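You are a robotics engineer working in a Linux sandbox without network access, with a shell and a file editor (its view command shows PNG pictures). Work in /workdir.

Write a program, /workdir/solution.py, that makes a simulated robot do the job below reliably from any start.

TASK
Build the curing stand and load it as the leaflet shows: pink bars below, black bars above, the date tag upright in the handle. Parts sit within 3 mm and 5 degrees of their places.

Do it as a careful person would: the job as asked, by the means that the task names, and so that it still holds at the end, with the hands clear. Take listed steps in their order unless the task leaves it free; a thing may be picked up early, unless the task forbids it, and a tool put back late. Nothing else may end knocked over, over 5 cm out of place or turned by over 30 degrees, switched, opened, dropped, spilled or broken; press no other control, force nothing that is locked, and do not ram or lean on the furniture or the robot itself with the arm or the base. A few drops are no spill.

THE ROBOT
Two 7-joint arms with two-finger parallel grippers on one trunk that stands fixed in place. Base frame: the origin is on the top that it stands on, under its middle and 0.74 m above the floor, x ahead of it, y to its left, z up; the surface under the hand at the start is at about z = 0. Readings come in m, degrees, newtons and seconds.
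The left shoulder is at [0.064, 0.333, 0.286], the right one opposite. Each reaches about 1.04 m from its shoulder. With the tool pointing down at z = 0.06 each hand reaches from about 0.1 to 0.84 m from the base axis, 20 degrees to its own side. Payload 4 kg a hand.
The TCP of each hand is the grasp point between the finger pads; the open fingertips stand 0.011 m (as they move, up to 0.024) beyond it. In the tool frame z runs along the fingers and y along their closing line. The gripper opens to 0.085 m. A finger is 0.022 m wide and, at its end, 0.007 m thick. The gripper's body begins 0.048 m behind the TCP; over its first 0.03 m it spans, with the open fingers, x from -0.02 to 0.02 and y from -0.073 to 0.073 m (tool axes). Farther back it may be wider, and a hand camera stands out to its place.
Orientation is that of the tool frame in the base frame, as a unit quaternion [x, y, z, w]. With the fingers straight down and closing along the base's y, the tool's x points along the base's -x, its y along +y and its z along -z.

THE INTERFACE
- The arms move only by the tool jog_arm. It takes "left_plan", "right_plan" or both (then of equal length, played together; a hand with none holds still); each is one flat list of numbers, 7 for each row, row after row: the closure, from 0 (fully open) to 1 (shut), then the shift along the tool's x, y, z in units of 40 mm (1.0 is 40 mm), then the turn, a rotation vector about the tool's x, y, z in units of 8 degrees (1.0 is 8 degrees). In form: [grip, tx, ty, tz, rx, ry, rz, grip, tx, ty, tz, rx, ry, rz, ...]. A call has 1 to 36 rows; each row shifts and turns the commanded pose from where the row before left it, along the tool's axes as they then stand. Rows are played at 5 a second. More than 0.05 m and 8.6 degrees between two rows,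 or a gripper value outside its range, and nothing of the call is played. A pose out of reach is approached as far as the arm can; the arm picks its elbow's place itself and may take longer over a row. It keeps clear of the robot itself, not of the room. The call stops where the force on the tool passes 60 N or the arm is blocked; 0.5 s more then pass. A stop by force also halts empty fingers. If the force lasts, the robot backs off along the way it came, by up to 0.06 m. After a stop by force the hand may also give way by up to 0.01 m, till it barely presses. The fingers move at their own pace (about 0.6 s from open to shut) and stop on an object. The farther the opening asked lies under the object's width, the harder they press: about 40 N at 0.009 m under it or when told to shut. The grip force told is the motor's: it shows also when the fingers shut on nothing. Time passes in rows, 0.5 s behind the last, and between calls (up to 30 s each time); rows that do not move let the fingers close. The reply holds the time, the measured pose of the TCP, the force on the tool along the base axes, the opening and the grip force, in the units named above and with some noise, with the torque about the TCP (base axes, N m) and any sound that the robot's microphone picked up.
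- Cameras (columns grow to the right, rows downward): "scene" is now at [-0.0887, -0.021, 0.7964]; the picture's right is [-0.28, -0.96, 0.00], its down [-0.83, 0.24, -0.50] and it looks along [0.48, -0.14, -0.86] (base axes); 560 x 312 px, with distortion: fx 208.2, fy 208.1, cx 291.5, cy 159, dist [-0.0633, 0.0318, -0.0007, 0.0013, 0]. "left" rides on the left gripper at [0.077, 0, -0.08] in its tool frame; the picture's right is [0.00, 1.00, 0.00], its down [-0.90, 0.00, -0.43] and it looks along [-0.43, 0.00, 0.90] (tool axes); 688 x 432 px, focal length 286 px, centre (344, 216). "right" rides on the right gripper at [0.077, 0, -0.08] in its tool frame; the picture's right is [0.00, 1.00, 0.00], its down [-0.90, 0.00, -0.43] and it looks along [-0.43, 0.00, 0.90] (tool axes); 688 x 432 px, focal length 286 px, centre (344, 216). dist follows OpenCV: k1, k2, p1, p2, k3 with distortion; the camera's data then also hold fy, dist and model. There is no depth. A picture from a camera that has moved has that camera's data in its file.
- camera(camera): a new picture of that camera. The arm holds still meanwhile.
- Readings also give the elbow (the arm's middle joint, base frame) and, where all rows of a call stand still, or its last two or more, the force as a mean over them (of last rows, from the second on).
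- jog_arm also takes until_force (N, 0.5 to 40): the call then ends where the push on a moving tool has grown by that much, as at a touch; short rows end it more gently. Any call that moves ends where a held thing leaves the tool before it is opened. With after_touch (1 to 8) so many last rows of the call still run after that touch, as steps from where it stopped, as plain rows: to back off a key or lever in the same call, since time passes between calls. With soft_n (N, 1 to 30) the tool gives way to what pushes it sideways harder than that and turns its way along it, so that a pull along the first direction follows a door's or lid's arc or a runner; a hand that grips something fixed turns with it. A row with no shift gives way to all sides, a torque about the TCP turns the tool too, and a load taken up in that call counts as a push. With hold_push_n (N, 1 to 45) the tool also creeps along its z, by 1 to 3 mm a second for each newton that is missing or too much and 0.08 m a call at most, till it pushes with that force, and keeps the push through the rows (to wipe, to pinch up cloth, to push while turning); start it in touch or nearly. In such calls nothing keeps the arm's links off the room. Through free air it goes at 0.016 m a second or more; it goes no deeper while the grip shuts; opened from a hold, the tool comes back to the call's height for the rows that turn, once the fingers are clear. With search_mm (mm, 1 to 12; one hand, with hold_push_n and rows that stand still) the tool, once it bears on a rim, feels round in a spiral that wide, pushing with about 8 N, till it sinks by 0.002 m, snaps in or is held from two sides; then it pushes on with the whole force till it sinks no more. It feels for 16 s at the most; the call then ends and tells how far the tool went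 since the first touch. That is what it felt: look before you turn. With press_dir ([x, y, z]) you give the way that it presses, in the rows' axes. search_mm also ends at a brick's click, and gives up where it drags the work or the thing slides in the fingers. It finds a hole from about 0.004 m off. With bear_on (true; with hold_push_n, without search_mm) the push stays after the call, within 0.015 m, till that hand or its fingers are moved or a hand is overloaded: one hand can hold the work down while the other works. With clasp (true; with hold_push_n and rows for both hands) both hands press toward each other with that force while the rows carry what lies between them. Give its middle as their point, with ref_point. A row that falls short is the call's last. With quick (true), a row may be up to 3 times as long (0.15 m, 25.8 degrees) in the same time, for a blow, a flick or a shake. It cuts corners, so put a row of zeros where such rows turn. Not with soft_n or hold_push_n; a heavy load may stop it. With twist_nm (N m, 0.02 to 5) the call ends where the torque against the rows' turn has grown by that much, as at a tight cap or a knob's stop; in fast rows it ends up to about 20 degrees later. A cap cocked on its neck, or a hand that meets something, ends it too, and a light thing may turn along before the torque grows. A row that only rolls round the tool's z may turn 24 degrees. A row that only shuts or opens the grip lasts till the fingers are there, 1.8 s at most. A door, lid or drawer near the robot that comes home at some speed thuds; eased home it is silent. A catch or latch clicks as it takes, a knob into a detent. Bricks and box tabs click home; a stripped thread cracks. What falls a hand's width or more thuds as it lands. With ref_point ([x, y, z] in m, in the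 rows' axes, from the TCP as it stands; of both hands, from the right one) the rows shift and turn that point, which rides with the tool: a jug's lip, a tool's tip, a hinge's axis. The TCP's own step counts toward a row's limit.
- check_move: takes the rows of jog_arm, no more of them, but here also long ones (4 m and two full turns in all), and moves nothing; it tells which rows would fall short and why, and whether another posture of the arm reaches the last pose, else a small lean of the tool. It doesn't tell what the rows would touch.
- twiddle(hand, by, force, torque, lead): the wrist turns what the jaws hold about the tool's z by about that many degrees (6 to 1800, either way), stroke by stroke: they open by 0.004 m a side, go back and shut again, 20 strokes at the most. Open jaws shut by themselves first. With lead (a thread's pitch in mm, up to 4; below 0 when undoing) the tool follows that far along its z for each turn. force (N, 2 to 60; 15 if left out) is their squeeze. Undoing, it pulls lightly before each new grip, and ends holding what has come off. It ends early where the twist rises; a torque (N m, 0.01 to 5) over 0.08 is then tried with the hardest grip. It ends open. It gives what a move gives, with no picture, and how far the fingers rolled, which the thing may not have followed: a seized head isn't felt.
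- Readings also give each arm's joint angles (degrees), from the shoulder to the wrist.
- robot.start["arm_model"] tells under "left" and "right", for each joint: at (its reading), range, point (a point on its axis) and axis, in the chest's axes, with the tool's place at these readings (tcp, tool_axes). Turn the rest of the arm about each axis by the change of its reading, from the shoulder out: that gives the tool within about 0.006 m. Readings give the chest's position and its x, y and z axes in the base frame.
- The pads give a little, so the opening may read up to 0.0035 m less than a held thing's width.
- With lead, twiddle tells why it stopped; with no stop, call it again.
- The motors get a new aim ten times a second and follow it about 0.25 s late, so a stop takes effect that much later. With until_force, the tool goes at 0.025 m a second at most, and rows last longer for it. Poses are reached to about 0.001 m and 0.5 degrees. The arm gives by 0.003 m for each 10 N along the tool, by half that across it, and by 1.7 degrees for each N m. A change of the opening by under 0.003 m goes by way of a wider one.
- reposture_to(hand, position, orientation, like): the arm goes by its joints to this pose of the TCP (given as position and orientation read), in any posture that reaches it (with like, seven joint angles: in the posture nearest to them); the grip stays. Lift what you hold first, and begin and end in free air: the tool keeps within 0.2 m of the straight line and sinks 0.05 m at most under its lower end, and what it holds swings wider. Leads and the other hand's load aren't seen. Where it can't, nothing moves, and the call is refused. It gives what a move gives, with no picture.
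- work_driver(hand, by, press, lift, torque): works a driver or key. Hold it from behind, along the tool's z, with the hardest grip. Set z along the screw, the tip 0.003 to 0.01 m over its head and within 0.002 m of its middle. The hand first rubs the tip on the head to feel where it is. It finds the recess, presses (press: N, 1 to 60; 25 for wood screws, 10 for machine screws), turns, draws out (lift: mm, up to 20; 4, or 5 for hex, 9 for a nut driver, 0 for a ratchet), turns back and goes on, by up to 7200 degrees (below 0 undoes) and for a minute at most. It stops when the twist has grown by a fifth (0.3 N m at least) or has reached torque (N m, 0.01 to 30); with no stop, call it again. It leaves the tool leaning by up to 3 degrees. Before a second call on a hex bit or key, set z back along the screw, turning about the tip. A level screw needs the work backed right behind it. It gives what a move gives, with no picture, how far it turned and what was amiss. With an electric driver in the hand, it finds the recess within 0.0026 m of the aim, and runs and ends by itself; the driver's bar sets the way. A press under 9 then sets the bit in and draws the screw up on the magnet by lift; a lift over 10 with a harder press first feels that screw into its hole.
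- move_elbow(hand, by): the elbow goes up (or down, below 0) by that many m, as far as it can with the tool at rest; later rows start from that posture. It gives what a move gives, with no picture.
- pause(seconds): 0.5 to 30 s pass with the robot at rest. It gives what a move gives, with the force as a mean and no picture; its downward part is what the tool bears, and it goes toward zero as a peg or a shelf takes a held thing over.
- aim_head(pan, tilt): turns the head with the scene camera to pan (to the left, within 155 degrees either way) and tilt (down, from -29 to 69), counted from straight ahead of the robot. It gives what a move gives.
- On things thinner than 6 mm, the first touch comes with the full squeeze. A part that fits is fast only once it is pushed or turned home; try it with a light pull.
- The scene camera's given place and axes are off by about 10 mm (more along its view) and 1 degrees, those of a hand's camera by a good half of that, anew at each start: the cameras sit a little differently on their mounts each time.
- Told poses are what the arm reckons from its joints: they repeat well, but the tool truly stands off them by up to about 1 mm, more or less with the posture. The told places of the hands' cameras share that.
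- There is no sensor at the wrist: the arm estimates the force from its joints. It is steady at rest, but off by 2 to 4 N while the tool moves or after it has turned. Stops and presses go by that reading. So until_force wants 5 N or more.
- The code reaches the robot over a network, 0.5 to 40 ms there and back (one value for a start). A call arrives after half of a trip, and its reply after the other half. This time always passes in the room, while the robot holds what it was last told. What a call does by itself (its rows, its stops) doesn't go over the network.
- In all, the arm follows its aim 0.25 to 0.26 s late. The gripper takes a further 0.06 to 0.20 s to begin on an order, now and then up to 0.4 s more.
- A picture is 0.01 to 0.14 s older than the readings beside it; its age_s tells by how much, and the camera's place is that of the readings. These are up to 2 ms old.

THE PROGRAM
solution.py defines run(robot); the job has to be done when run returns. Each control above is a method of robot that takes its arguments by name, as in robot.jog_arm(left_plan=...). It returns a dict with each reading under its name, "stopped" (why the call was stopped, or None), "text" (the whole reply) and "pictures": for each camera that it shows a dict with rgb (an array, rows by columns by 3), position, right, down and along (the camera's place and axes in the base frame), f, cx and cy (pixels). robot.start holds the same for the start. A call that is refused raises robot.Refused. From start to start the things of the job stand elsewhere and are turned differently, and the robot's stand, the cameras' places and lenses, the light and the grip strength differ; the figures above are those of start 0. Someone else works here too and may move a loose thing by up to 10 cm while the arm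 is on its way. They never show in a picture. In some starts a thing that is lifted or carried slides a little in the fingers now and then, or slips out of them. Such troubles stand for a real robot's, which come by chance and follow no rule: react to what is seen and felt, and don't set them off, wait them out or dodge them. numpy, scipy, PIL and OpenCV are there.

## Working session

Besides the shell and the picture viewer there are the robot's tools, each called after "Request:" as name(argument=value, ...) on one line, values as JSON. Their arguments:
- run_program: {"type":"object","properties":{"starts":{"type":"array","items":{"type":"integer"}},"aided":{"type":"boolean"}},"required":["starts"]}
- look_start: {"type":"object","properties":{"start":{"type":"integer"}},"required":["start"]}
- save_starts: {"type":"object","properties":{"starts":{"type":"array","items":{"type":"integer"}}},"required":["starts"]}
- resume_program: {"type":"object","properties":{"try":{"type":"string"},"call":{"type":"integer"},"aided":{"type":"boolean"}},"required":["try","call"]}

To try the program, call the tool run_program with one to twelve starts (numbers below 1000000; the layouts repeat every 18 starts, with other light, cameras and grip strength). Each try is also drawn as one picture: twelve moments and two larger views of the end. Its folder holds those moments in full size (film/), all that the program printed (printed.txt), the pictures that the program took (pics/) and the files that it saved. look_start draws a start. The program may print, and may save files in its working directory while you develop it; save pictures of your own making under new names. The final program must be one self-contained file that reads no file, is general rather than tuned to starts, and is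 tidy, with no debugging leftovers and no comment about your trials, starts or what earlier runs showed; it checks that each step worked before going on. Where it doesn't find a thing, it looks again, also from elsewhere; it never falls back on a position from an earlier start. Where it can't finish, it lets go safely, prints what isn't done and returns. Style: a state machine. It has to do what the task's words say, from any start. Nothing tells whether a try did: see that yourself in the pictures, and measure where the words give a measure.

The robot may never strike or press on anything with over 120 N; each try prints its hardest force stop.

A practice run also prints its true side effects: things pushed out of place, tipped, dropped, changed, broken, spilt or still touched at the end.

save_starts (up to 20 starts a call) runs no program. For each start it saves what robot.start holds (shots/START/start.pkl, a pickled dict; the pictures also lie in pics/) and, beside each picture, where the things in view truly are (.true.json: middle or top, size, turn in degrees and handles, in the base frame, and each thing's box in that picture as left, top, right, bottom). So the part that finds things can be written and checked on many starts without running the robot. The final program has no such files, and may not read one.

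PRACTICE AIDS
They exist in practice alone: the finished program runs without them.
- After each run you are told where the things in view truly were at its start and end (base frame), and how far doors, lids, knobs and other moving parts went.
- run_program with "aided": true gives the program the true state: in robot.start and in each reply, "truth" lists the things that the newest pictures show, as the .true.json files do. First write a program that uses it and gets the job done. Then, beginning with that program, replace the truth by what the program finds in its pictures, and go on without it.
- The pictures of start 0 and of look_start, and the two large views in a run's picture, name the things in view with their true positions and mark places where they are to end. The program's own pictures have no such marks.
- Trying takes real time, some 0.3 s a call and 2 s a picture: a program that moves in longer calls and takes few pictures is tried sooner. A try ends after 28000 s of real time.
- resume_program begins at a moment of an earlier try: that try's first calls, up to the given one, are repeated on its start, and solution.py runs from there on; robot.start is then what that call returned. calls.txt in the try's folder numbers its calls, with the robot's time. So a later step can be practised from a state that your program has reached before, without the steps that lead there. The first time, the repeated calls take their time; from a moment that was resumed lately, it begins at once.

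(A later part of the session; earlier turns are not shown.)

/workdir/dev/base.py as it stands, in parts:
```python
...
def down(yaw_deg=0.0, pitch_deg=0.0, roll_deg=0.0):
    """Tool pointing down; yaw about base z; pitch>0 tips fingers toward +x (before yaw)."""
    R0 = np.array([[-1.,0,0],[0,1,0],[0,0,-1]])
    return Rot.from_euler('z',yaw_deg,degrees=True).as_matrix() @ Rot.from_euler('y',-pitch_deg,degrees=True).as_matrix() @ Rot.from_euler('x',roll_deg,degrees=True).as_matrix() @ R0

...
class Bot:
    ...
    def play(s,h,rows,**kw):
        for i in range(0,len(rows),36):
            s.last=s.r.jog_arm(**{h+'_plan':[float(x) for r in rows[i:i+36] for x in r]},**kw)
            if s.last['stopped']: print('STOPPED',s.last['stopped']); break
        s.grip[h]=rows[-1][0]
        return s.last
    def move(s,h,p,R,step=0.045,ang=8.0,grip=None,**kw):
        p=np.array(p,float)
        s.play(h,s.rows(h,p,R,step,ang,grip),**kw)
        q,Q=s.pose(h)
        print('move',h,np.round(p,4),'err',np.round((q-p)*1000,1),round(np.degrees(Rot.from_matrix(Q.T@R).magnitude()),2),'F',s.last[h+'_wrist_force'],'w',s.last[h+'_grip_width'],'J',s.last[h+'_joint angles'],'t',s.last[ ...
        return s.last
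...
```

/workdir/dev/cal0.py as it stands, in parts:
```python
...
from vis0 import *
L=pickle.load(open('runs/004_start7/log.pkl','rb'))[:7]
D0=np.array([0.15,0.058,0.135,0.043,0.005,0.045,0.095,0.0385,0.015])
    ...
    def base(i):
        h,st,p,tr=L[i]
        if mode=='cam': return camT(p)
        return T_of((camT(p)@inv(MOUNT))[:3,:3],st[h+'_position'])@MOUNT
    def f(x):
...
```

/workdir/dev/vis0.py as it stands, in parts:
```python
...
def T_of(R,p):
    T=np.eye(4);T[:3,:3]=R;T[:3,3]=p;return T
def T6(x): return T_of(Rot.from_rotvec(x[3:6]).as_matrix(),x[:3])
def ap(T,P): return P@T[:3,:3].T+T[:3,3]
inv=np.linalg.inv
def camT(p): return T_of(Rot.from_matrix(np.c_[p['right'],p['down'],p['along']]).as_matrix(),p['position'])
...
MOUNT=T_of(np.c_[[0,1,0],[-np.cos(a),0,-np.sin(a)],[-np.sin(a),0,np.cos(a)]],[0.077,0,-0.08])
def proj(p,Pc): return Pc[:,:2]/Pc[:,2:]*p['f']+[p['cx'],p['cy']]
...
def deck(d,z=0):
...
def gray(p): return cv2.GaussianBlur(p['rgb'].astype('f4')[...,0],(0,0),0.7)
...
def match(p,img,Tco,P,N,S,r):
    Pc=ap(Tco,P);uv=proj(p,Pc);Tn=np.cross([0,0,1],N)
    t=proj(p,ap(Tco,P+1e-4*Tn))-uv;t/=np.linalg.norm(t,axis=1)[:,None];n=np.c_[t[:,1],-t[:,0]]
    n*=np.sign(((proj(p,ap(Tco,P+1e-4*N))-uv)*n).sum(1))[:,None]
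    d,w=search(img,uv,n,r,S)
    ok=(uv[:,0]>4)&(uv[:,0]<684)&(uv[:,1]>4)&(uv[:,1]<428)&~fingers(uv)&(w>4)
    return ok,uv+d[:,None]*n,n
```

```bash
cd /workdir; cat > dev/rect0.py <<'EOF'
import sys; sys.path.insert(0,'dev')
from vis0 import *
L=pickle.load(open('runs/004_start7/log.pkl','rb'))
x=pickle.load(open('dev/cal7_tool.pkl','rb'))
def cam(i):
    h,st,p,tr=L[i]
    return T_of((camT(p)@inv(MOUNT))[:3,:3],st[h+'_position'])@MOUNT@T6(x)
def rectify(i,o,u,v,ur,vr,s=5,grid=10):
    p=L[i][2];U,V=np.meshgrid(np.arange(ur[0],ur[1],1/s),np.arange(vr[1],vr[0],-1/s))
    P=np.array(o)+U.reshape(-1,1)*1e-3*np.array(u)+V.reshape(-1,1)*1e-3*np.array(v)
    uv=proj(p,ap(inv(cam(i)),P)).reshape(*U.shape,2).astype('f4')
    im=cv2.remap(p['rgb'],uv[...,0],uv[...,1],cv2.INTER_CUBIC)
    ov=im.copy()
    for a in range(int(np.ceil(ur[0]/grid))*grid,ur[1],grid):
        X=int((a-ur[0])*s);cv2.line(ov,(X,0),(X,im.shape[0]),(0,255,255),1);cv2.putText(im,str(a),(X+1,10),0,0.35,(0,0,255))
    for a in range(int(np.ceil(vr[0]/grid))*grid,vr[1],grid):
        Y=int((vr[1]-a)*s);cv2.line(ov,(0,Y),(im.shape[1],Y),(0,255,255),1);cv2.putText(im,str(a),(1,Y-1),0,0.35,(0,0,255))
    return cv2.addWeighted(im,0.75,ov,0.25,0)
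def sheet(ims,fn):
    H=max(i.shape[0] for i in ims)
    cv2.imwrite(fn,np.hstack([np.pad(i,((0,H-i.shape[0]),(0,6),(0,0))) for i in ims])[...,::-1])
if __name__=='__main__':
    # upper deck pose from its holes in 3 views
    D0=np.array([0.15,0.058,0.135,0.043,0.005,0.045,0.095,0.039,0.0152]);P,N,S=deck(D0)
    W=T_of(np.eye(3),[0.24,0.046,0.024])
    for r in (5,3,2,2):
        M={i:match(L[i][2],gray(L[i][2]),inv(cam(i))@W,P,N,S,r) for i in (3,4,7,8,9)}
        f=lambda y:np.concatenate([((proj(L[i][2],ap(inv(cam(i))@W@T6(y),P))-q)*n).sum(1)[ok] for i,(ok,q,n) in M.items()])
        s=least_squares(f,np.zeros(6),loss='cauchy',f_scale=0.4,x_scale=0.01);W=W@T6(s.x)
    print(W,np.median(abs(s.fun)))
    c=W[:3,3]
    a=rectify(8,[c[0],c[1],0.0615],[0,1,0],[1,0,0],(-15,15),(-40,40),10,5)
    b=rectify(9,[c[0],c[1]-0.007,0],[1,0,0],[0,0,1],(-40,40),(15,70),7,5)
    d=rectify(10,[0.322,-0.195,0],[0,1,0],[0,0,1],(-20,20),(0,155),6,10)
    e=rectify(12,[0.238,0.211,0],[1,0,0],[0,0,1],(-45,45),(0,105),6,10)
    sheet([a,b,d,e],'pics/m.png')
EOF
python3 dev/rect0.py
```

```text
[[ 1.     -0.0013  0.0015  0.2393]
 [ 0.0013  1.     -0.0019  0.0455]
 [-0.0015  0.0019  1.      0.0213]
 [ 0.      0.      0.      1.    ]] 0.37680520922434974
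```

View /workdir/pics/m.png

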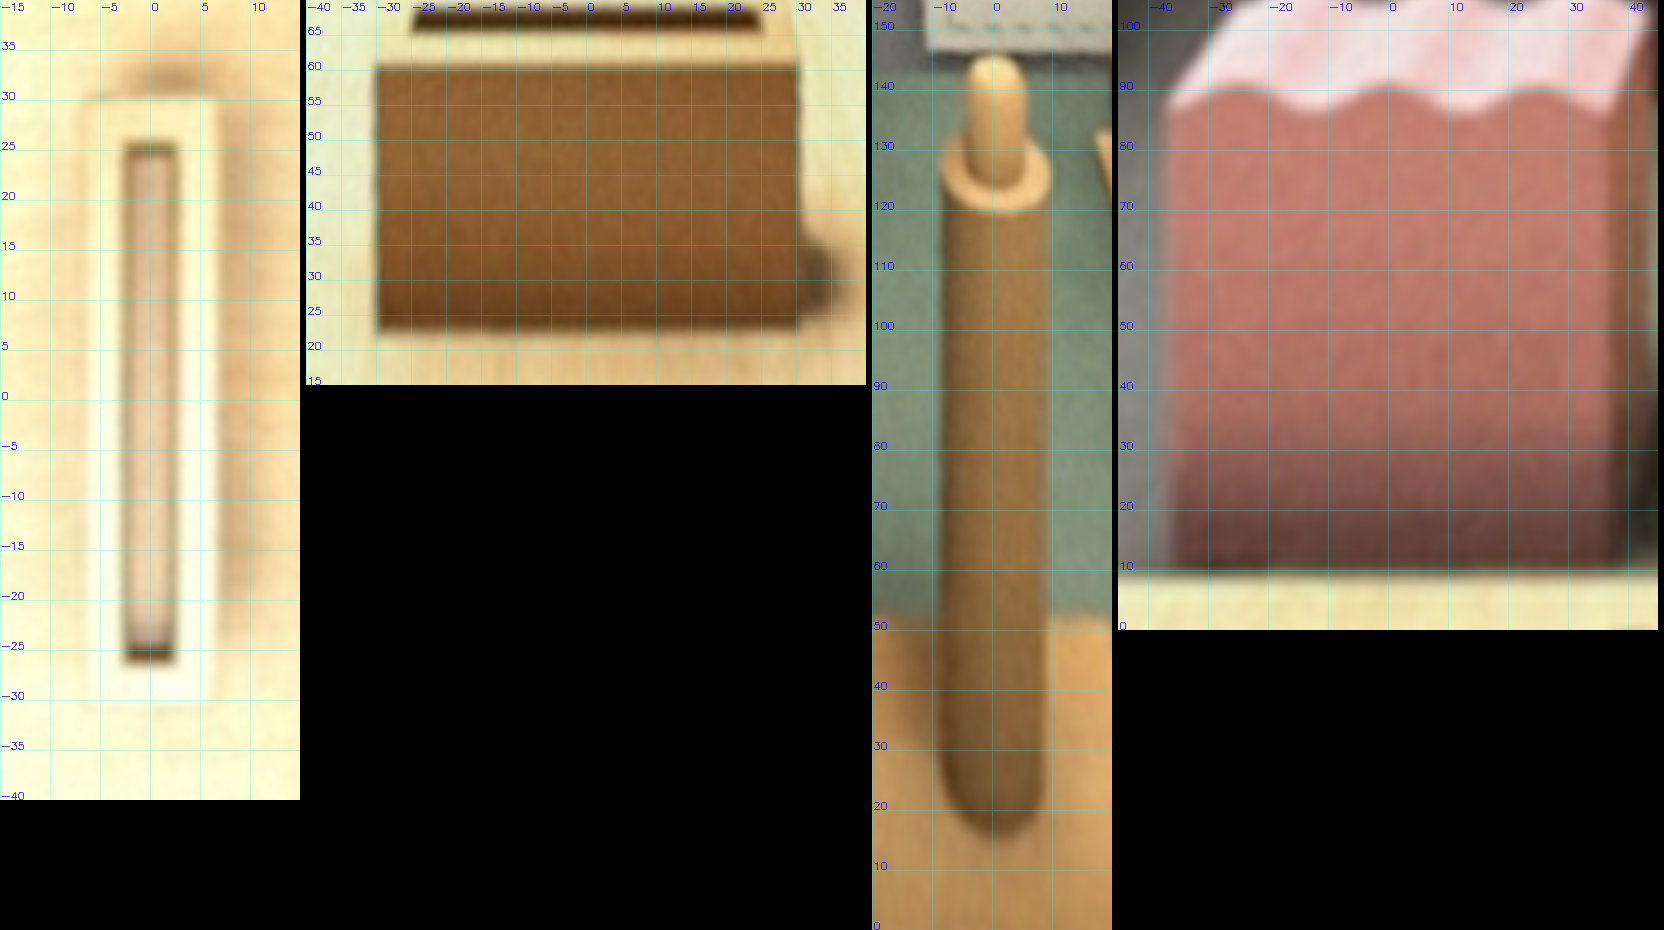

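```bash
cd /workdir; cat > dev/e3.py <<'EOF'
import time
def show(b,h,tag=''):
    l=b.last
    print(tag,l['t'],l[h+'_position'],l[h+'_orientation'],'F',l[h+'_wrist_force'],'w',l[h+'_grip_width'],l[h+'_grip_force'],'J',l[h+'_joint angles'],l['stopped'])
def run(robot):
    b=Bot(robot)
    h='right'
    q=lambda R:[float(v) for v in Rot.from_matrix(R).as_quat()]
    b.last=robot.reposture_to(hand=h,position=[0.42,-0.25,0.32],orientation=q(down(180)),like=[10,20,0,90,0,70,0]);show(b,h,'repo')
    print(b.last['text'])
    b.last=robot.reposture_to(hand='left',position=[0.42,0.3,0.32],orientation=q(down(180)),like=[10,20,0,90,0,70,0]);show(b,'left','repo')
    for i in range(3):
        b.last=robot.pause(seconds=0.5);show(b,h,'pause')
    for i in range(3):
        b.play(h,[[0]*7]);show(b,h,'zero')
    for i in range(5):
        b.play(h,[[0,0.0003/0.04,0,0,0,0,0]]);show(b,h,'x+0.3')
    for i in range(4):
        b.play(h,[[0,0,0.0003/0.04,0,0,0,0.15/8]]);show(b,h,'y+0.3 rz.15')
    for i in range(3):
        b.play(h,[[0,0,0,0.5,0,0,0]]);show(b,h,'z+20')
        b.last=robot.pause(seconds=0.5);show(b,h,'pause')
    for i in range(2):
        b.move(h,[0.44,-0.05,0.2],down(180));show(b,h)
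        b.last=robot.pause(seconds=0.5);show(b,h,'pause')
        b.last=robot.pause(seconds=1.5);show(b,h,'pause')
        b.move(h,[0.44,-0.05,0.2],down(180));show(b,h)
        b.move(h,[0.44,-0.05,0.2],down(180));show(b,h)
        b.move(h,[0.3,-0.35,0.3],down(130));show(b,h)
    for g in (0.1,0.2,0.3,0.4,0.5,0.6,0.7,0.8,0.9,1.0,0.5,0):
        b.play(h,[[g,0,0,0,0,0,0]]);show(b,h,f'g{g}')
    t=time.time()
    b.last=robot.reposture_to(hand=h,position=[0.44,0.05,0.32],orientation=q(down(180)),like=[45,30,0,70,0,70,45]);show(b,h,'repo')
    print('wall',time.time()-t)
    b.last=robot.move_elbow(hand=h,by=-0.03);show(b,h,'elbow')
    b.move(h,[0.44,-0.3,0.32],down(180));show(b,h)
    b.move(h,[0.44,-0.3,0.32],down(90));show(b,h)
    b.move(h,[0.25,-0.1,0.32],down(90));show(b,h)
    b.move(h,[0.25,-0.1,0.12],down(90));show(b,h)
    b.move(h,[0.25,-0.1,0.32],down(200));show(b,h)
    b.move(h,[0.5,-0.5,0.32],down(200));show(b,h)
EOF
cat dev/base.py dev/e3.py > solution.py
```

```text
(no output)
```

Request:
run_program(starts=[7])

```text
start 7: the program ran to its end; ended at 84 s after 55 calls; force stops 0; side effects: none; picture: runs/005_start7/film.png
truly, at the start (base frame, m): upper deck middle [0.24, 0.046, 0.035], turned -90.0 degrees; post middle [0.322, 0.235, 0.077], turned -90.0 degrees; post middle [0.322, 0.3, 0.077], turned -90.0 degrees; post middle [0.322, -0.195, 0.077], turned -90.0 degrees; post middle [0.322, -0.26, 0.077], turned -90.0 degrees; rose soap middle [0.538, 0.523, 0.042], turned 67.0 degrees; rose soap middle [0.318, -0.339, 0.051], turned 95.0 degrees; rose soap middle [0.238, 0.225, 0.051], turned 179.0 degrees; rose soap middle [0.481, -0.266, 0.051], turned 107.0 degrees; charcoal soap middle [0.159, -0.258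, 0.014], turned -77.0 degrees; charcoal soap middle [0.261, 0.348, 0.051], turned -34.0 degrees; charcoal soap middle [0.462, -0.392, 0.051], turned -46.0 degrees; charcoal soap middle [0.446, 0.251, 0.051], turned -21.0 degrees; date tag middle [0.25, -0.227, 0.036], turned -90.0 degrees; lower deck middle [0.442, 0.02, 0.021], turned -90.0 degrees; leaflet middle [0.632, 0.02, 0.133], turned -90.0 degrees
truly, at the end (base frame, m): upper deck middle [0.24, 0.046, 0.035], turned -90.0 degrees; post middle [0.322, 0.235, 0.077], turned -90.0 degrees; post middle [0.322, 0.3, 0.077], turned -90.0 degrees; post middle [0.322, -0.195, 0.077], turned -90.0 degrees; post middle [0.322, -0.26, 0.077], turned -90.0 degrees; rose soap middle [0.538, 0.523, 0.042], turned 67.0 degrees; rose soap middle [0.318, -0.339, 0.051], turned 95.0 degrees; rose soap middle [0.238, 0.225, 0.051], turned 179.0 degrees; rose soap middle [0.481, -0.266, 0.051], turned 107.0 degrees; charcoal soap middle [0.159, -0.258, 0.014], turned -77.0 degrees; charcoal soap middle [0.261, 0.348, 0.051], turned -34.0 degrees; charcoal soap middle [0.462, -0.392, 0.051], turned -46.0 degrees; charcoal soap middle [0.446, 0.251, 0.051], turned -21.0 degrees; date tag middle [0.25, -0.227, 0.036], turned -90.0 degrees; lower deck middle [0.442, 0.02, 0.021], turned -90.0 degrees; leaflet middle [0.632, 0.02, 0.133], turned -90.0 degrees
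16.4, 115.9, 2.3, 72.8, -48.7] None
g1.0 61.5 [0.2995, -0.35, 0.2994] [0.906, -0.424, 0.0, -0.003] F [6.5, -0.9, 3.2] w 0.0 17.6 J [14.0, -9.1, 16.4, 115.9, 2.3, 72.7, -48.7] None
g0.5 62.6 [0.2995, -0.35, 0.2994] [0.906, -0.424, 0.0, -0.003] F [4.7, -1.2, 3.5] w 0.0432 0.2 J [14.0, -9.1, 16.4, 115.9, 2.3, 72.7, -48.7] None
g0 63.7 [0.2995, -0.35, 0.2993] [0.906, -0.424, 0.0, -0.003] F [3.9, -1.2, 3.4] w 0.0853 0.2 J [14.0, -9.1, 16.4, 115.9, 2.3, 72.7, -48.7] None
repo 66.9 [0.44, 0.0508, 0.32] [1.0, -0.001, 0.001, 0.003] F [2.8, -0.3, 3.7] w 0.0853 0.0 J [73.2, 40.7, 63.1, 61.5, -35.5, 95.9, -21.2] None
wall 1.5069563388824463
elbow 68.2 [0.4399, 0.0505, 0.32] [1.0, -0.002, 0.001, 0.002] F [3.0, -1.3, 3.9] w 0.0853 0.0 J [76.5, 46.0, 77.6, 61.8, -45.5, 101.0, -15.3] None
move right [ 0.44 -0.3   0.32] err [ 0.9 -0.7 -1.8] 0.38 F [2.1, -1.2, 5.3] w 0.0853 J [61.9, 25.9, 86.1, 94.4, -26.2, 84.6, 26.4] t 70.4
 70.4 [0.4409, -0.3007, 0.3182] [1.0, -0.001, -0.001, -0.003] F [2.1, -1.2, 5.3] w 0.0853 0.2 J [61.9, 25.9, 86.1, 94.4, -26.2, 84.6, 26.4] None
move right [ 0.44 -0.3   0.32] err [ 0.7  0.7 -0.1] 0.4 F [1.9, -0.8, 3.7] w 0.0853 J [59.9, 45.3, 109.2, 94.4, -43.0, 99.9, -43.0] t 73.3
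 73.3 [0.4407, -0.2993, 0.3199] [0.708, -0.706, 0.003, 0.001] F [1.9, -0.8, 3.7] w 0.0853 0.1 J [59.9, 45.3, 109.2, 94.4, -43.0, 99.9, -43.0] None
move right [ 0.25 -0.1   0.32] err [-1.  -1.   0.6] 0.23 F [0.2, 0.2, 1.2] w 0.0853 J [111.6, 49.9, 127.2, 106.7, -39.2, 105.0, -73.7] t 75.4
 75.4 [0.249, -0.101, 0.3206] [0.708, -0.706, -0.001, -0.001] F [0.2, 0.2, 1.2] w 0.0853 0.1 J [111.6, 49.9, 127.2, 106.7, -39.2, 105.0, -73.7] None
move right [ 0.25 -0.1   0.12] err [-0.7 -0.2 -0.1] 0.38 F [-0.9, 1.0, 3.4] w 0.0853 J [101.9, 74.7, 115.2, 130.6, -61.9, 98.2, -55.6] t 77.5
 77.5 [0.2493, -0.1002, 0.1199] [0.708, -0.706, -0.003, 0.0] F [-0.9, 1.0, 3.4] w 0.0853 0.0 J [101.9, 74.7, 115.2, 130.6, -61.9, 98.2, -55.6] None
move right [ 0.25 -0.1   0.32] err [-0.2  0.7  1.3] 0.12 F [2.8, 0.0, 4.1] w 0.0853 J [109.7, 52.0, 128.4, 106.2, -40.3, 107.3, 38.4] t 80.8
 80.8 [0.2498, -0.0993, 0.3213] [0.985, 0.174, 0.0, 0.001] F [2.8, 0.0, 4.1] w 0.0853 0.2 J [109.7, 52.0, 128.4, 106.2, -40.3, 107.3, 38.4] None
move right [ 0.5  -0.5   0.32] err [-0.3  0.5  0.5] 0.12 F [2.8, -2.0, 5.2] w 0.0853 J [19.6, 36.3, 76.7, 77.6, -35.4, 92.3, 72.3] t 84.2
 84.2 [0.4997, -0.4995, 0.3205] [0.985, 0.174, 0.001, 0.0] F [2.8, -2.0, 5.2] w 0.0853 0.0 J [19.6, 36.3, 76.7, 77.6, -35.4, 92.3, 72.3] None
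```

```bash
cd /workdir; cut -c1-200 $(ls -d runs/*|tail -1)/printed.txt | grep -v '^move'
```

```text
repo 7.6 [0.4195, -0.2496, 0.3201] [1.0, -0.001, -0.001, -0.002] F [1.9, -0.4, 5.7] w 0.0853 0.0 J [17.5, 8.5, 6.3, 94.9, -1.2, 76.8, -11.1] None
t: 7.6
left_position: [0.4432, 0.1218, 0.2532]
left_orientation: [-0.001, 1.0, 0.0, 0.0]
left_wrist_force: [0.4, -0.9, -0.6]
left_ft_torque: [0.02, 0.03, 0.03]
left_grip_width: 0.0853
left_grip_force: 0.1
left_joint angles: [7.1, 23.2, -30.5, 91.2, 12.4, 69.0, 139.9]
left_elbow: [0.2221, 0.3161, 0.6739]
right_position: [0.4195, -0.2496, 0.3201]
right_orientation: [1.0, -0.001, -0.001, -0.002]
right_wrist_force: [1.9, -0.4, 5.7]
right_ft_torque: [0.42, 0.36, 0.29]
right_grip_width: 0.0853
right_grip_force: 0.0
right_joint angles: [17.5, 8.5, 6.3, 94.9, -1.2, 76.8, -11.1]
right_elbow: [0.1211, -0.316, 0.7021]
chest position: [-0.0001, -0.0, 0.2858]
chest axes: [[1.0, 0.0, 0.0], [0.0, 1.0, 0.0], [0.0, 0.0, 1.0]]
head pan, tilt: [7.4, 61.8]
repo 15.6 [0.4205, 0.3003, 0.3196] [1.0, 0.002, -0.001, -0.002] F [1.6, -1.9, 0.3] w 0.0853 0.0 J [0.5, 7.9, -4.8, 95.7, 0.9, 76.6, -5.7] None
pause 16.6 [0.4196, -0.2496, 0.32] [1.0, -0.001, -0.001, -0.002] F [1.7, -2.9, 4.9] w 0.0853 0.1 J [17.5, 8.5, 6.3, 94.9, -1.2, 76.8, -11.1] None
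pause 17.6 [0.4196, -0.2497, 0.32] [1.0, -0.001, -0.001, -0.002] F [1.6, -2.3, 5.3] w 0.0853 0.1 J [17.5, 8.5, 6.3, 94.9, -1.2, 76.8, -11.1] None
pause 18.6 [0.4196, -0.2497, 0.32] [1.0, -0.001, -0.001, -0.002] F [1.5, -2.9, 4.7] w 0.0853 0.1 J [17.5, 8.5, 6.3, 94.9, -1.2, 76.8, -11.1] None
zero 19.3 [0.4196, -0.2496, 0.32] [1.0, -0.001, -0.001, -0.002] F [1.6, -2.5, 4.5] w 0.0853 0.0 J [17.5, 8.5, 6.3, 94.9, -1.2, 76.8, -11.1] None
zero 20.0 [0.4196, -0.2497, 0.32] [1.0, -0.001, -0.001, -0.002] F [1.6, -2.5, 5.1] w 0.0853 0.0 J [17.5, 8.5, 6.3, 94.9, -1.2, 76.8, -11.1] None
zero 20.7 [0.4196, -0.2497, 0.32] [1.0, -0.001, -0.001, -0.002] F [1.8, -2.2, 4.5] w 0.0853 0.1 J [17.5, 8.5, 6.3, 94.9, -1.2, 76.8, -11.1] None
x+0.3 21.4 [0.4196, -0.2496, 0.32] [1.0, -0.001, -0.001, -0.002] F [1.3, -2.4, 4.8] w 0.0853 0.1 J [17.5, 8.5, 6.3, 94.9, -1.2, 76.8, -11.1] None
x+0.3 22.1 [0.4208, -0.2495, 0.3198] [1.0, -0.001, -0.002, -0.002] F [2.2, -1.1, 4.2] w 0.0853 0.0 J [17.5, 8.6, 6.3, 94.7, -1.2, 76.8, -11.1] None
x+0.3 22.8 [0.4208, -0.2495, 0.3198] [1.0, -0.001, -0.001, -0.002] F [2.3, -0.6, 5.1] w 0.0853 0.1 J [17.5, 8.6, 6.3, 94.7, -1.2, 76.8, -11.1] None
x+0.3 23.5 [0.4208, -0.2495, 0.3198] [1.0, -0.001, -0.001, -0.002] F [1.6, -0.5, 4.6] w 0.0853 0.1 J [17.5, 8.6, 6.3, 94.7, -1.2, 76.8, -11.1] None
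x+0.3 24.2 [0.4216, -0.2499, 0.3199] [1.0, -0.001, -0.002, -0.002] F [3.4, 0.0, 3.7] w 0.0853 0.0 J [17.4, 8.7, 6.3, 94.6, -1.2, 76.8, -11.0] None
y+0.3 rz.15 24.9 [0.4215, -0.2498, 0.3201] [1.0, -0.001, -0.001, -0.002] F [4.3, -1.6, 3.4] w 0.0853 0.0 J [17.4, 8.7, 6.3, 94.6, -1.2, 76.8, -11.0] None
y+0.3 rz.15 25.7 [0.4215, -0.251, 0.3198] [1.0, -0.001, -0.001, -0.002] F [2.6, -0.4, 5.1] w 0.0853 0.0 J [17.3, 8.7, 6.4, 94.6, -1.2, 76.8, -10.8] None
y+0.3 rz.15 26.4 [0.4215, -0.251, 0.3198] [1.0, -0.005, -0.001, -0.002] F [-0.3, 0.0, 6.2] w 0.0853 0.0 J [17.4, 8.7, 6.4, 94.6, -1.2, 76.8, -11.4] None
y+0.3 rz.15 27.1 [0.4215, -0.2509, 0.3198] [1.0, -0.005, -0.001, -0.002] F [1.5, 0.1, 4.6] w 0.0853 0.0 J [17.4, 8.7, 6.4, 94.6, -1.2, 76.8, -11.3] None
z+20 27.8 [0.4216, -0.251, 0.3004] [1.0, -0.005, -0.002, -0.002] F [3.1, -1.0, 5.9] w 0.0853 0.0 J [17.2, 9.4, 6.3, 97.4, -1.3, 73.4, -11.2] None
pause 28.8 [0.4214, -0.251, 0.2997] [1.0, -0.005, -0.001, -0.002] F [3.1, -1.3, 5.2] w 0.0853 0.1 J [17.2, 9.4, 6.3, 97.6, -1.3, 73.2, -11.2] None
z+20 29.5 [0.4212, -0.2509, 0.2804] [1.0, -0.005, -0.002, -0.002] F [3.9, -0.4, 5.0] w 0.0853 0.0 J [17.1, 10.3, 6.2, 100.2, -1.5, 69.7, -11.1] None
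pause 30.5 [0.4211, -0.2509, 0.28] [1.0, -0.005, -0.001, -0.002] F [1.3, 0.7, 4.5] w 0.0853 0.1 J [17.1, 10.3, 6.2, 100.3, -1.4, 69.6, -11.1] None
z+20 31.2 [0.4216, -0.2508, 0.26] [1.0, -0.005, -0.002, -0.002] F [2.3, -0.1, 4.9] w 0.0853 0.2 J [17.0, 11.4, 6.1, 102.8, -1.6, 66.0, -11.0] None
pause 32.2 [0.4213, -0.2508, 0.26] [1.0, -0.005, -0.001, -0.002] F [2.3, -1.8, 5.3] w 0.0853 0.1 J [17.0, 11.3, 6.1, 102.9, -1.6, 65.9, -11.0] None
 34.5 [0.441, -0.0517, 0.2001] [1.0, -0.002, -0.001, 0.001] F [2.9, -1.0, 4.9] w 0.0853 0.1 J [36.2, 27.7, 0.3, 90.5, -0.1, 61.9, -36.1] None
pause 35.5 [0.4409, -0.0517, 0.2] [1.0, -0.002, -0.001, 0.001] F [3.6, -1.3, 4.2] w 0.0853 0.1 J [36.2, 27.7, 0.3, 90.6, -0.1, 61.9, -36.1] None
pause 37.5 [0.4409, -0.0517, 0.2] [1.0, -0.002, -0.001, 0.001] F [3.0, -1.9, 5.2] w 0.0853 0.0 J [36.2, 27.7, 0.3, 90.6, -0.1, 61.9, -36.1] None
 39.0 [0.4397, -0.049, 0.1995] [1.0, 0.001, 0.002, 0.001] F [2.8, -2.9, 5.2] w 0.0853 0.0 J [36.7, 27.6, 0.2, 90.8, 0.1, 61.5, -36.4] None
 39.7 [0.4395, -0.0501, 0.2002] [1.0, 0.001, 0.002, 0.001] F [2.1, -0.9, 4.4] w 0.0853 0.0 J [36.5, 27.5, 0.3, 90.8, 0.1, 61.6, -36.3] None
 41.9 [0.3006, -0.3504, 0.3003] [0.906, -0.424, -0.003, 0.0] F [3.8, -0.1, 4.5] w 0.0853 0.0 J [16.3, -8.8, 18.3, 115.5, 2.8, 73.2, -49.2] None
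 44.8 [0.4394, -0.0495, 0.1999] [1.0, 0.001, 0.0, 0.002] F [2.5, -1.9, 5.3] w 0.0853 0.0 J [35.1, 27.8, -2.0, 90.5, 1.3, 61.8, -37.4] None
pause 45.8 [0.4395, -0.0506, 0.1997] [1.0, 0.0, 0.0, 0.002] F [4.2, 0.9, 5.5] w 0.0853 0.1 J [35.0, 27.7, -2.0, 90.6, 1.3, 61.8, -37.3] None
pause 47.8 [0.4395, -0.0506, 0.1996] [1.0, 0.0, 0.0, 0.002] F [3.8, -0.3, 4.4] w 0.0853 0.0 J [35.0, 27.7, -2.0, 90.6, 1.3, 61.8, -37.3] None
 49.3 [0.4393, -0.0486, 0.1997] [1.0, 0.001, 0.0, -0.003] F [0.7, 0.0, 3.7] w 0.0853 0.1 J [34.8, 27.7, -2.2, 90.7, 0.9, 61.5, -37.1] None
 50.0 [0.4399, -0.0502, 0.1997] [1.0, 0.001, 0.0, 0.003] F [2.8, -0.2, 4.6] w 0.0853 0.1 J [35.0, 27.8, -2.0, 90.4, 1.3, 61.9, -37.3] None
 52.2 [0.2995, -0.3501, 0.2998] [0.906, -0.424, -0.001, -0.003] F [2.2, 2.2, 4.9] w 0.0853 0.0 J [14.0, -9.1, 16.5, 115.9, 2.3, 72.8, -48.6] None
g0.1 53.1 [0.2997, -0.35, 0.2998] [0.906, -0.424, 0.0, -0.003] F [4.9, 1.3, 5.1] w 0.0772 0.1 J [14.0, -9.1, 16.4, 115.9, 2.3, 72.8, -48.7] None
g0.2 54.0 [0.2997, -0.35, 0.2997] [0.906, -0.424, 0.0, -0.003] F [5.0, 0.4, 5.0] w 0.068 0.0 J [14.0, -9.1, 16.4, 115.9, 2.3, 72.8, -48.7] None
g0.3 54.9 [0.2996, -0.35, 0.2997] [0.906, -0.424, 0.0, -0.003] F [4.3, -0.1, 4.1] w 0.0599 0.1 J [14.0, -9.1, 16.4, 115.9, 2.3, 72.8, -48.7] None
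g0.4 55.8 [0.2996, -0.35, 0.2996] [0.906, -0.424, 0.0, -0.003] F [5.2, -0.4, 4.4] w 0.0513 0.1 J [14.0, -9.1, 16.4, 115.9, 2.3, 72.8, -48.7] None
g0.5 56.9 [0.2996, -0.35, 0.2996] [0.906, -0.424, 0.0, -0.003] F [5.2, -1.5, 4.6] w 0.0432 0.0 J [14.0, -9.1, 16.4, 115.9, 2.3, 72.8, -48.7] None
g0.6 57.8 [0.2996, -0.35, 0.2996] [0.906, -0.424, 0.0, -0.003] F [5.5, -1.1, 4.8] w 0.034 0.1 J [14.0, -9.1, 16.4, 115.9, 2.3, 72.8, -48.7] None
g0.7 58.7 [0.2996, -0.35, 0.2995] [0.906, -0.424, 0.0, -0.003] F [5.9, -1.9, 4.1] w 0.0251 0.2 J [14.0, -9.1, 16.4, 115.9, 2.3, 72.8, -48.7] None
g0.8 59.6 [0.2996, -0.35, 0.2995] [0.906, -0.424, 0.0, -0.003] F [5.8, -2.1, 4.7] w 0.0173 0.0 J [14.0, -9.1, 16.4, 115.9, 2.3, 72.8, -48.7] None
g0.9 60.6 [0.2996, -0.35, 0.2994] [0.906, -0.424, 0.0, -0.003] F [6.5, -1.6, 3.9] w 0.0081 0.0 J [14.0, -9.1, 16.4, 115.9, 2.3, 72.8, -48.7] None
g1.0 61.5 [0.2995, -0.35, 0.2994] [0.906, -0.424, 0.0, -0.003] F [6.5, -0.9, 3.2] w 0.0 17.6 J [14.0, -9.1, 16.4, 115.9, 2.3, 72.7, -48.7] None
g0.5 62.6 [0.2995, -0.35, 0.2994] [0.906, -0.424, 0.0, -0.003] F [4.7, -1.2, 3.5] w 0.0432 0.2 J [14.0, -9.1, 16.4, 115.9, 2.3, 72.7, -48.7] None
g0 63.7 [0.2995, -0.35, 0.2993] [0.906, -0.424, 0.0, -0.003] F [3.9, -1.2, 3.4] w 0.0853 0.2 J [14.0, -9.1, 16.4, 115.9, 2.3, 72.7, -48.7] None
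repo 66.9 [0.44, 0.0508, 0.32] [1.0, -0.001, 0.001, 0.003] F [2.8, -0.3, 3.7] w 0.0853 0.0 J [73.2, 40.7, 63.1, 61.5, -35.5, 95.9, -21.2] None
wall 1.5069563388824463
elbow 68.2 [0.4399, 0.0505, 0.32] [1.0, -0.002, 0.001, 0.002] F [3.0, -1.3, 3.9] w 0.0853 0.0 J [76.5, 46.0, 77.6, 61.8, -45.5, 101.0, -15.3] None
 70.4 [0.4409, -0.3007, 0.3182] [1.0, -0.001, -0.001, -0.003] F [2.1, -1.2, 5.3] w 0.0853 0.2 J [61.9, 25.9, 86.1, 94.4, -26.2, 84.6, 26.4] None
 73.3 [0.4407, -0.2993, 0.3199] [0.708, -0.706, 0.003, 0.001] F [1.9, -0.8, 3.7] w 0.0853 0.1 J [59.9, 45.3, 109.2, 94.4, -43.0, 99.9, -43.0] None
 75.4 [0.249, -0.101, 0.3206] [0.708, -0.706, -0.001, -0.001] F [0.2, 0.2, 1.2] w 0.0853 0.1 J [111.6, 49.9, 127.2, 106.7, -39.2, 105.0, -73.7] None
 77.5 [0.2493, -0.1002, 0.1199] [0.708, -0.706, -0.003, 0.0] F [-0.9, 1.0, 3.4] w 0.0853 0.0 J [101.9, 74.7, 115.2, 130.6, -61.9, 98.2, -55.6] None
 80.8 [0.2498, -0.0993, 0.3213] [0.985, 0.174, 0.0, 0.001] F [2.8, 0.0, 4.1] w 0.0853 0.2 J [109.7, 52.0, 128.4, 106.2, -40.3, 107.3, 38.4] None
 84.2 [0.4997, -0.4995, 0.3205] [0.985, 0.174, 0.001, 0.0] F [2.8, -2.0, 5.2] w 0.0853 0.0 J [19.6, 36.3, 76.7, 77.6, -35.4, 92.3, 72.3] None
```

```bash
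mkdir -p /workdir/src; cd /workdir
cat > src/01_head.py <<'EOF'
"""Build the soap curing stand and load it in the order of the leaflet.

Pink bars go into the lower deck, then the four posts, the upper deck, the black bars and
last the date tag.  Parts are found and measured by fitting their edges to the pictures.
Lengths are in metres, angles in radians, poses are 4 x 4 matrices in the base frame.
"""
from dataclasses import dataclass, field
from enum import Enum, auto
from functools import lru_cache
from itertools import product

import cv2
import numpy as np
from numpy.linalg import inv, norm
from scipy.spatial.transform import Rotation

DEG = np.pi / 180
UP = np.array([0.0, 0.0, 1.0])

# The kit.  A deck's frame lies in the middle of its top face, with x across and y along it.
DECK_HALF = (0.058, 0.150)
LOWER_TOP, LOWER_THICK, UPPER_THICK = 0.033, 0.024, 0.012
POCKET_HALF, POCKET_DEPTH = (0.039, 0.0152), 0.008
POCKETS = (-0.095, -0.045, 0.045, 0.095)
HOLE_RADIUS = 0.005
HOLES = tuple(product((0.043, -0.043), (0.135, -0.135)))
HANDLE_HALF, HANDLE_TOP = (0.030, 0.007), 0.040
SLOT_HALF, SLOT_DEPTH = (0.0262, 0.0028), 0.016
BAR_HALF = np.array([0.0375, 0.014, 0.0415])
WAVE_LENGTH, WAVE_HEIGHT = 0.025, 0.0047
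POST_RADIUS, POST_BODY, PEG_RADIUS, PEG_LENGTH = 0.009, 0.100, 0.0045, 0.016
TAG_HALF = np.array([0.025, 0.002, 0.0225])

# The board and what is around it, in the site frame: on the table, under the lower deck.
BOARD_MIDDLE, BOARD_HALF, BOARD_TOP = (-0.075, 0.0), (0.150, 0.425), 0.009
POST_RACKS, POST_RACK_HALF, RACK_TOP = ((-0.120, 0.2475), (-0.120, -0.2475)), (0.020, 0.055), 0.027
POST_PITCH = 0.065
TAG_RACK, TAG_RACK_HALF, TAG_RACK_FLOOR = (-0.192, -0.247), (0.012, 0.031), 0.013
TABLE_X, TABLE_Y = (-0.48, 0.29), (-0.60, 0.60)
LEAFLET_X, LEAFLET_HALF_WIDTH, LEAFLET_TOP = (0.092, 0.225), 0.21, 0.265


class Setback(Exception):
    """A step did not work out; the state machine looks again and retries."""


# ------------------------------------------------------------------------------- geometry

def make_pose(axes=np.eye(3), origin=(0, 0, 0)):
    pose = np.eye(4)
    pose[:3, :3], pose[:3, 3] = axes, origin
    return pose


def shift(x=0.0, y=0.0, z=0.0):
    return make_pose(origin=(x, y, z))


def turn(x=0.0, y=0.0, z=0.0):
    """The pose that turns by a rotation vector."""
    return make_pose(cv2.Rodrigues(np.array([x, y, z], float))[0])


def nudge(pose, step, axes=np.eye(3)):
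    """Shift and turn a pose about its own origin; the six numbers count along `axes`."""
    return make_pose(turn(*(axes @ step[3:]))[:3, :3] @ pose[:3, :3], pose[:3, 3] + axes @ step[:3])


def step_between(start, end):
    """The shift and rotation vector, along the base axes, that lead from one pose to another."""
    rotation = Rotation.from_matrix(end[:3, :3] @ start[:3, :3].T).as_rotvec()
    return np.r_[end[:3, 3] - start[:3, 3], rotation]


def gap(first, second):
    """Distance and angle between two poses."""
    step = step_between(first, second)
    return norm(step[:3]), norm(step[3:])


def place(pose, points):
    """Points carried by a pose, or by each of a stack of poses."""
    return points @ np.swapaxes(pose[..., :3, :3], -1, -2) + pose[..., None, :3, 3]


def unit(vectors):
    return vectors / np.maximum(norm(vectors, axis=-1, keepdims=True), 1e-12)


def wrap(angle):
    return (angle + np.pi) % (2 * np.pi) - np.pi


def heading(pose):
    """The direction of a pose's x axis, seen from above."""
    return np.arctan2(pose[1, 0], pose[0, 0])


def grid(*axes):
    return np.stack(np.meshgrid(*axes, indexing="ij"), -1).reshape(-1, len(axes))


def span(low, high, step):
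    return np.linspace(low, high, int(np.ceil((high - low) / step - 1e-9)) + 1)


def box(low, high):
    """The eight corners of a box."""
    return grid(*zip(low, high))


def slab(middle, half, bottom, top):
    return box((middle[0] - half[0], middle[1] - half[1], bottom),
               (middle[0] + half[0], middle[1] + half[1], top))


def skin(corners, step):
    """Points all over the faces of a solid with eight corners, ordered as `box` gives them."""
    cube = corners.reshape(2, 2, 2, 3)
    counts = [int(np.ceil(norm(np.diff(cube, axis=k), axis=-1).max() / step)) + 1 for k in range(3)]
    shares = grid(*[np.linspace(0, 1, count) for count in counts])
    shares = shares[((shares == 0) | (shares == 1)).any(1)]
    weights = np.stack([1 - shares, shares], -1)
    return np.einsum("ni,nj,nk,ijkd->nd", weights[:, 0], weights[:, 1], weights[:, 2], cube)


EOF
cat > src/02_hand.py <<'EOF'
# ------------------------------------------------------------------------------- the hand

FULL_OPENING = 0.085
TOOL_DOWN = turn(x=np.pi)
CAMERA_TILT = 25.5 * DEG
CAMERA_MOUNT = shift(0.077, 0, -0.08) @ turn(y=-CAMERA_TILT) @ turn(z=np.pi / 2)


def tip_reach(opening):
    """How far the fingertips stand beyond the TCP; they swing forward as they close."""
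    return np.sqrt(0.0575 ** 2 - (opening / 2 - 0.0057) ** 2) - 0.033


def finger_solids(opening):
    """Pads, knuckles and links of both fingers in the tool frame, eight corners each."""
    tip, inner = tip_reach(opening), opening / 2
    sections = (
        (0.011, (inner, inner + 0.0075, tip), (inner, inner + 0.0075, tip - 0.006)),
        (0.011, (inner, inner + 0.012, tip - 0.006), (inner, inner + 0.0145, tip - 0.036)),
        (0.014, (inner, inner + 0.016, tip - 0.036), (inner, inner + 0.032, tip - 0.048)),
        (0.020, (inner, inner + 0.032, tip - 0.048), (0.008, 0.064 + 0.1 * opening, -0.078)),
    )
    return [np.array([(x, side * ends[k], ends[2]) for x in (-half, half) for k in (0, 1)
                      for ends in (near, far)])
            for side in (1, -1) for half, near, far in sections]


@lru_cache(maxsize=None)
def hand_points(opening):
    """Points on the fingers, the body, the camera and the wrist, in the tool frame."""
    points = [skin(solid, 0.006 if k % 4 < 3 else 0.011) for k, solid in enumerate(finger_solids(opening))]
    body = (((-0.022, -0.074, -0.096), (0.022, 0.074, -0.078)), ((-0.02, -0.03, -0.08), (0.02, 0.03, -0.06)),
            ((-0.062, -0.022, -0.112), (-0.028, 0.022, -0.060)), ((0.058, -0.02, -0.112), (0.102, 0.02, -0.066)),
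            ((0.030, -0.050, -0.170), (0.088, 0.050, -0.110)))
    points += [skin(box(*ends), 0.013) for ends in body]
    angle, depth = grid(span(0, 2 * np.pi, 0.3), span(0.078, 0.35, 0.015)).T
    radius = np.interp(depth, (0.13, 0.16, 0.25, 0.28), (0.043, 0.05, 0.05, 0.07))
    points.append(np.c_[radius * np.cos(angle), radius * np.sin(angle), -depth])
    return np.vstack(points)


EOF
cat > src/03_view.py <<'EOF'
# ------------------------------------------------------------------------------- pictures

def camera_pose(picture):
    axes = np.c_[picture["right"], picture["down"], picture["along"]]
    return make_pose(Rotation.from_matrix(axes).as_matrix(), picture["position"])


class View:
    """One picture, the pose of its camera and the pixels that the fingers leave free."""

    def __init__(self, picture, pose, tool=None, opening=FULL_OPENING):
        self.pose, self.tool = pose, tool
        self.focal = np.array([picture["f"], picture.get("fy", picture["f"])])
        self.centre = np.array([picture["cx"], picture["cy"]])
        self.distortion = picture.get("dist")
        self.image = cv2.GaussianBlur(np.asarray(picture["rgb"], np.float32), (0, 0), 0.7)
        self.free = np.zeros(self.image.shape[:2], np.uint8)
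        self.free[3:-3, 3:-3] = 1
        if tool is not None:
            for solid in finger_solids(opening):
                self.paint(self.free, place(tool, solid), 0, grow=9)
        self.maps = {}

    def project(self, points):
        """Pixels of points in the base frame; those not in front fall outside the picture."""
        local = (points - self.pose[:3, 3]) @ self.pose[:3, :3]
        flat = np.clip(local[..., :2] / np.maximum(local[..., 2:], 1e-4), -4, 4)
        if self.distortion is not None:
            k1, k2, p1, p2, k3 = self.distortion
            x, y = flat[..., 0], flat[..., 1]
            r2 = x * x + y * y
            radial = 1 + r2 * (k1 + r2 * (k2 + r2 * k3))
            flat = np.stack([x * radial + 2 * p1 * x * y + p2 * (r2 + 2 * x * x),
                             y * radial + 2 * p2 * x * y + p1 * (r2 + 2 * y * y)], -1)
        return flat * self.focal + self.centre

    def paint(self, canvas, corners, value, grow=0):
        """Fill the outline of a convex solid, grown by some pixels."""
        hull = cv2.convexHull(np.round(self.project(corners)).astype(np.int32))
        cv2.fillConvexPoly(canvas, hull, value)
        if grow:
            cv2.polylines(canvas, [hull], True, value, 2 * grow)

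    @staticmethod
    def read(canvas, pixels):
        """Values at the nearest pixels; beyond the picture, those of its rim."""
        columns = np.clip(pixels[..., 0] + 0.5, 0, canvas.shape[1] - 1).astype(np.intp)
        rows = np.clip(pixels[..., 1] + 0.5, 0, canvas.shape[0] - 1).astype(np.intp)
        return canvas[rows, columns]

    def colours(self):
        """Log red/green, log green/blue and log brightness, with the colour cast taken out."""
        if "colours" not in self.maps:
            logs = np.log(cv2.GaussianBlur(self.image, (0, 0), 0.8) + 6)
            chroma = logs[..., :2] - logs[..., 1:]
            lit = (logs[..., 1] > 3.8) & (logs.max(-1) < 5.5)
            samples = chroma[lit & (self.free > 0)][::7]
            grey = np.zeros(2)
            for width in (0.3, 0.15, 0.08):
                weights = np.exp(-0.5 * ((samples - grey) ** 2).sum(1) / width ** 2) + 1e-9
                weights *= 1 + 3 * (samples[:, 0] > 0.3 * samples[:, 1] - 0.04)
                grey = weights @ samples / weights.sum()
            self.maps["colours"] = np.dstack([chroma - grey, logs.mean(-1)]).astype(np.float32)
        return self.maps["colours"]

    def likeness(self, colour):
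        """From 0 to 1, how well each pixel shows a colour."""
        if colour not in self.maps:
            red, yellow, light = np.moveaxis(self.colours(), -1, 0)
            if colour == "pink":
                level = np.minimum((red - 0.08) / 0.1, (0.55 * red - yellow) / 0.08)
            elif colour == "wood":
                level = np.minimum((yellow - 0.12) / 0.12, (yellow - 0.55 * red) / 0.08)
            elif colour == "green":
                level = (-red - 0.04) / 0.08
            elif colour == "white":
                level = np.minimum((light - self.backdrop() - 0.1) / 0.3, (0.25 - np.hypot(red, yellow)) / 0.1)
            else:
                level = np.minimum((self.backdrop() - light - 0.15) / 0.35, (0.25 - red) / 0.1)
            self.maps[colour] = np.clip(level, 0, 1).astype(np.float32)
        return self.maps[colour]

    def backdrop(self):
        """The log brightness of the table and board around each pixel."""
        red, yellow, light = np.moveaxis(self.colours()[::4, ::4], -1, 0)
        plain = (self.free[::4, ::4] > 0) & (red < 0.12) & (yellow < 0.25)
        level = np.full(light.shape, np.median(light[plain]) if plain.any() else light.mean(), np.float32)
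        for width in (30, 14):
            weights = (plain * np.exp(-0.5 * ((light - level) / 0.35) ** 2) + 1e-6).astype(np.float32)
            level = cv2.GaussianBlur(weights * light, (0, 0), width) / cv2.GaussianBlur(weights, (0, 0), width)
        return cv2.resize(level, self.image.shape[1::-1])


def find_site(view):
    """The rough site frame from an overview: wooden deck and racks on the green board."""
    cell = 0.005
    xs, ys = span(-0.2, 1.0, cell), span(-0.9, 0.9, cell)
    pixels = view.project(np.c_[grid(xs, ys), np.full(len(xs) * len(ys), 0.02)])
    wood, green = ((view.read(view.likeness(colour), pixels) * view.read(view.free, pixels)).reshape(len(xs), -1)
                   for colour in ("wood", "green"))
    offsets = span(-0.5, 0.5, cell)
    best = (-np.inf, None)
    for yaw in span(-60 * DEG, 60 * DEG, 2 * DEG):
        local = grid(offsets, offsets) @ turn(z=yaw)[:2, :2]

        def patch(middle, half, grow=0.0):
            inside = (np.abs(local - middle) <= np.add(half, grow)).all(1)
            return inside.reshape(len(offsets), -1).astype(np.float32)

        def contrast(middle, half, rim):
            inside, around = patch(middle, half), patch(middle, half, rim) - patch(middle, half)
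            return inside / inside.sum() - around / around.sum()

        wooden = contrast((0, 0), DECK_HALF, 0.02) + sum(0.3 * contrast(rack, POST_RACK_HALF, 0.015)
                                                         for rack in POST_RACKS)
        score = (cv2.filter2D(wood, -1, wooden, borderType=cv2.BORDER_CONSTANT)
                 + cv2.filter2D(green, -1, contrast(BOARD_MIDDLE, BOARD_HALF, 0.04), borderType=cv2.BORDER_CONSTANT))
        row, column = np.unravel_index(score.argmax(), score.shape)
        if score[row, column] > best[0]:
            best = (score[row, column], shift(xs[row], ys[column]) @ turn(z=yaw))
    return best


EOF
cat > dev/build.sh <<'EOF'
#!/bin/bash
cd /workdir
cat src/*.py > solution.py
for f in "$@"; do cat dev/$f.py >> solution.py; done
python3 -m py_compile solution.py
EOF
chmod +x dev/build.sh; cat > dev/t_site.py <<'EOF'
import glob,pickle,json,time
exec(''.join(open(f).read() for f in sorted(glob.glob('src/*.py'))))
ims=[]
for s in range(18):
    st=pickle.load(open(f'shots/{s}/start.pkl','rb'));p=st['pictures']['scene']
    tr=[t for t in json.load(open(f'shots/{s}/pics/000_scene.true.json'))['things'] if t['name']=='lower deck'][0]
    v=View(p,camera_pose(p));t=time.time();sc,T=find_site(v)
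    print(s,round(float(sc),2),np.round((T[:2,3]-tr['centre'][:2])*1000),round(heading(T)/DEG),round(time.time()-t,2))
    im=np.dstack([v.likeness('pink')+v.likeness('wood'),v.likeness('green')+v.likeness('wood'),v.likeness('black')])
    ims.append((np.clip(im,0,1)*255).astype('u1'))
cv2.imwrite('pics/m.png',np.vstack([np.hstack(ims[i:i+3]) for i in (0,3,6,15)])[...,::-1])
EOF
python3 dev/t_site.py
```

```text
0 1.12 [-7.  0.] 0 1.71
1 1.25 [-2. -0.] 0 1.62
2 1.22 [-17.   5.] 0 1.52
3 1.14 [-12.  20.] 0 1.41
4 1.08 [ 3. -5.] 0 1.43
5 1.19 [ 8. 20.] 0 1.41
6 1.24 [-2.  5.] 0 1.44
7 1.08 [  3. -15.] 0 1.54
8 1.12 [ 3. 15.] 2 1.53
9 1.17 [13. 20.] 0 1.59
10 1.36 [-17. -10.] 0 1.6
11 1.05 [-7. 10.] 2 1.59
12 1.09 [3. 5.] 0 1.58
13 1.27 [-12.  15.] 0 1.67
14 1.21 [ 3. 25.] 0 1.64
15 1.18 [-2. 10.] 0 1.59
16 1.23 [-22.   5.] 2 1.5
17 1.17 [-22.  15.] 0 1.45
```

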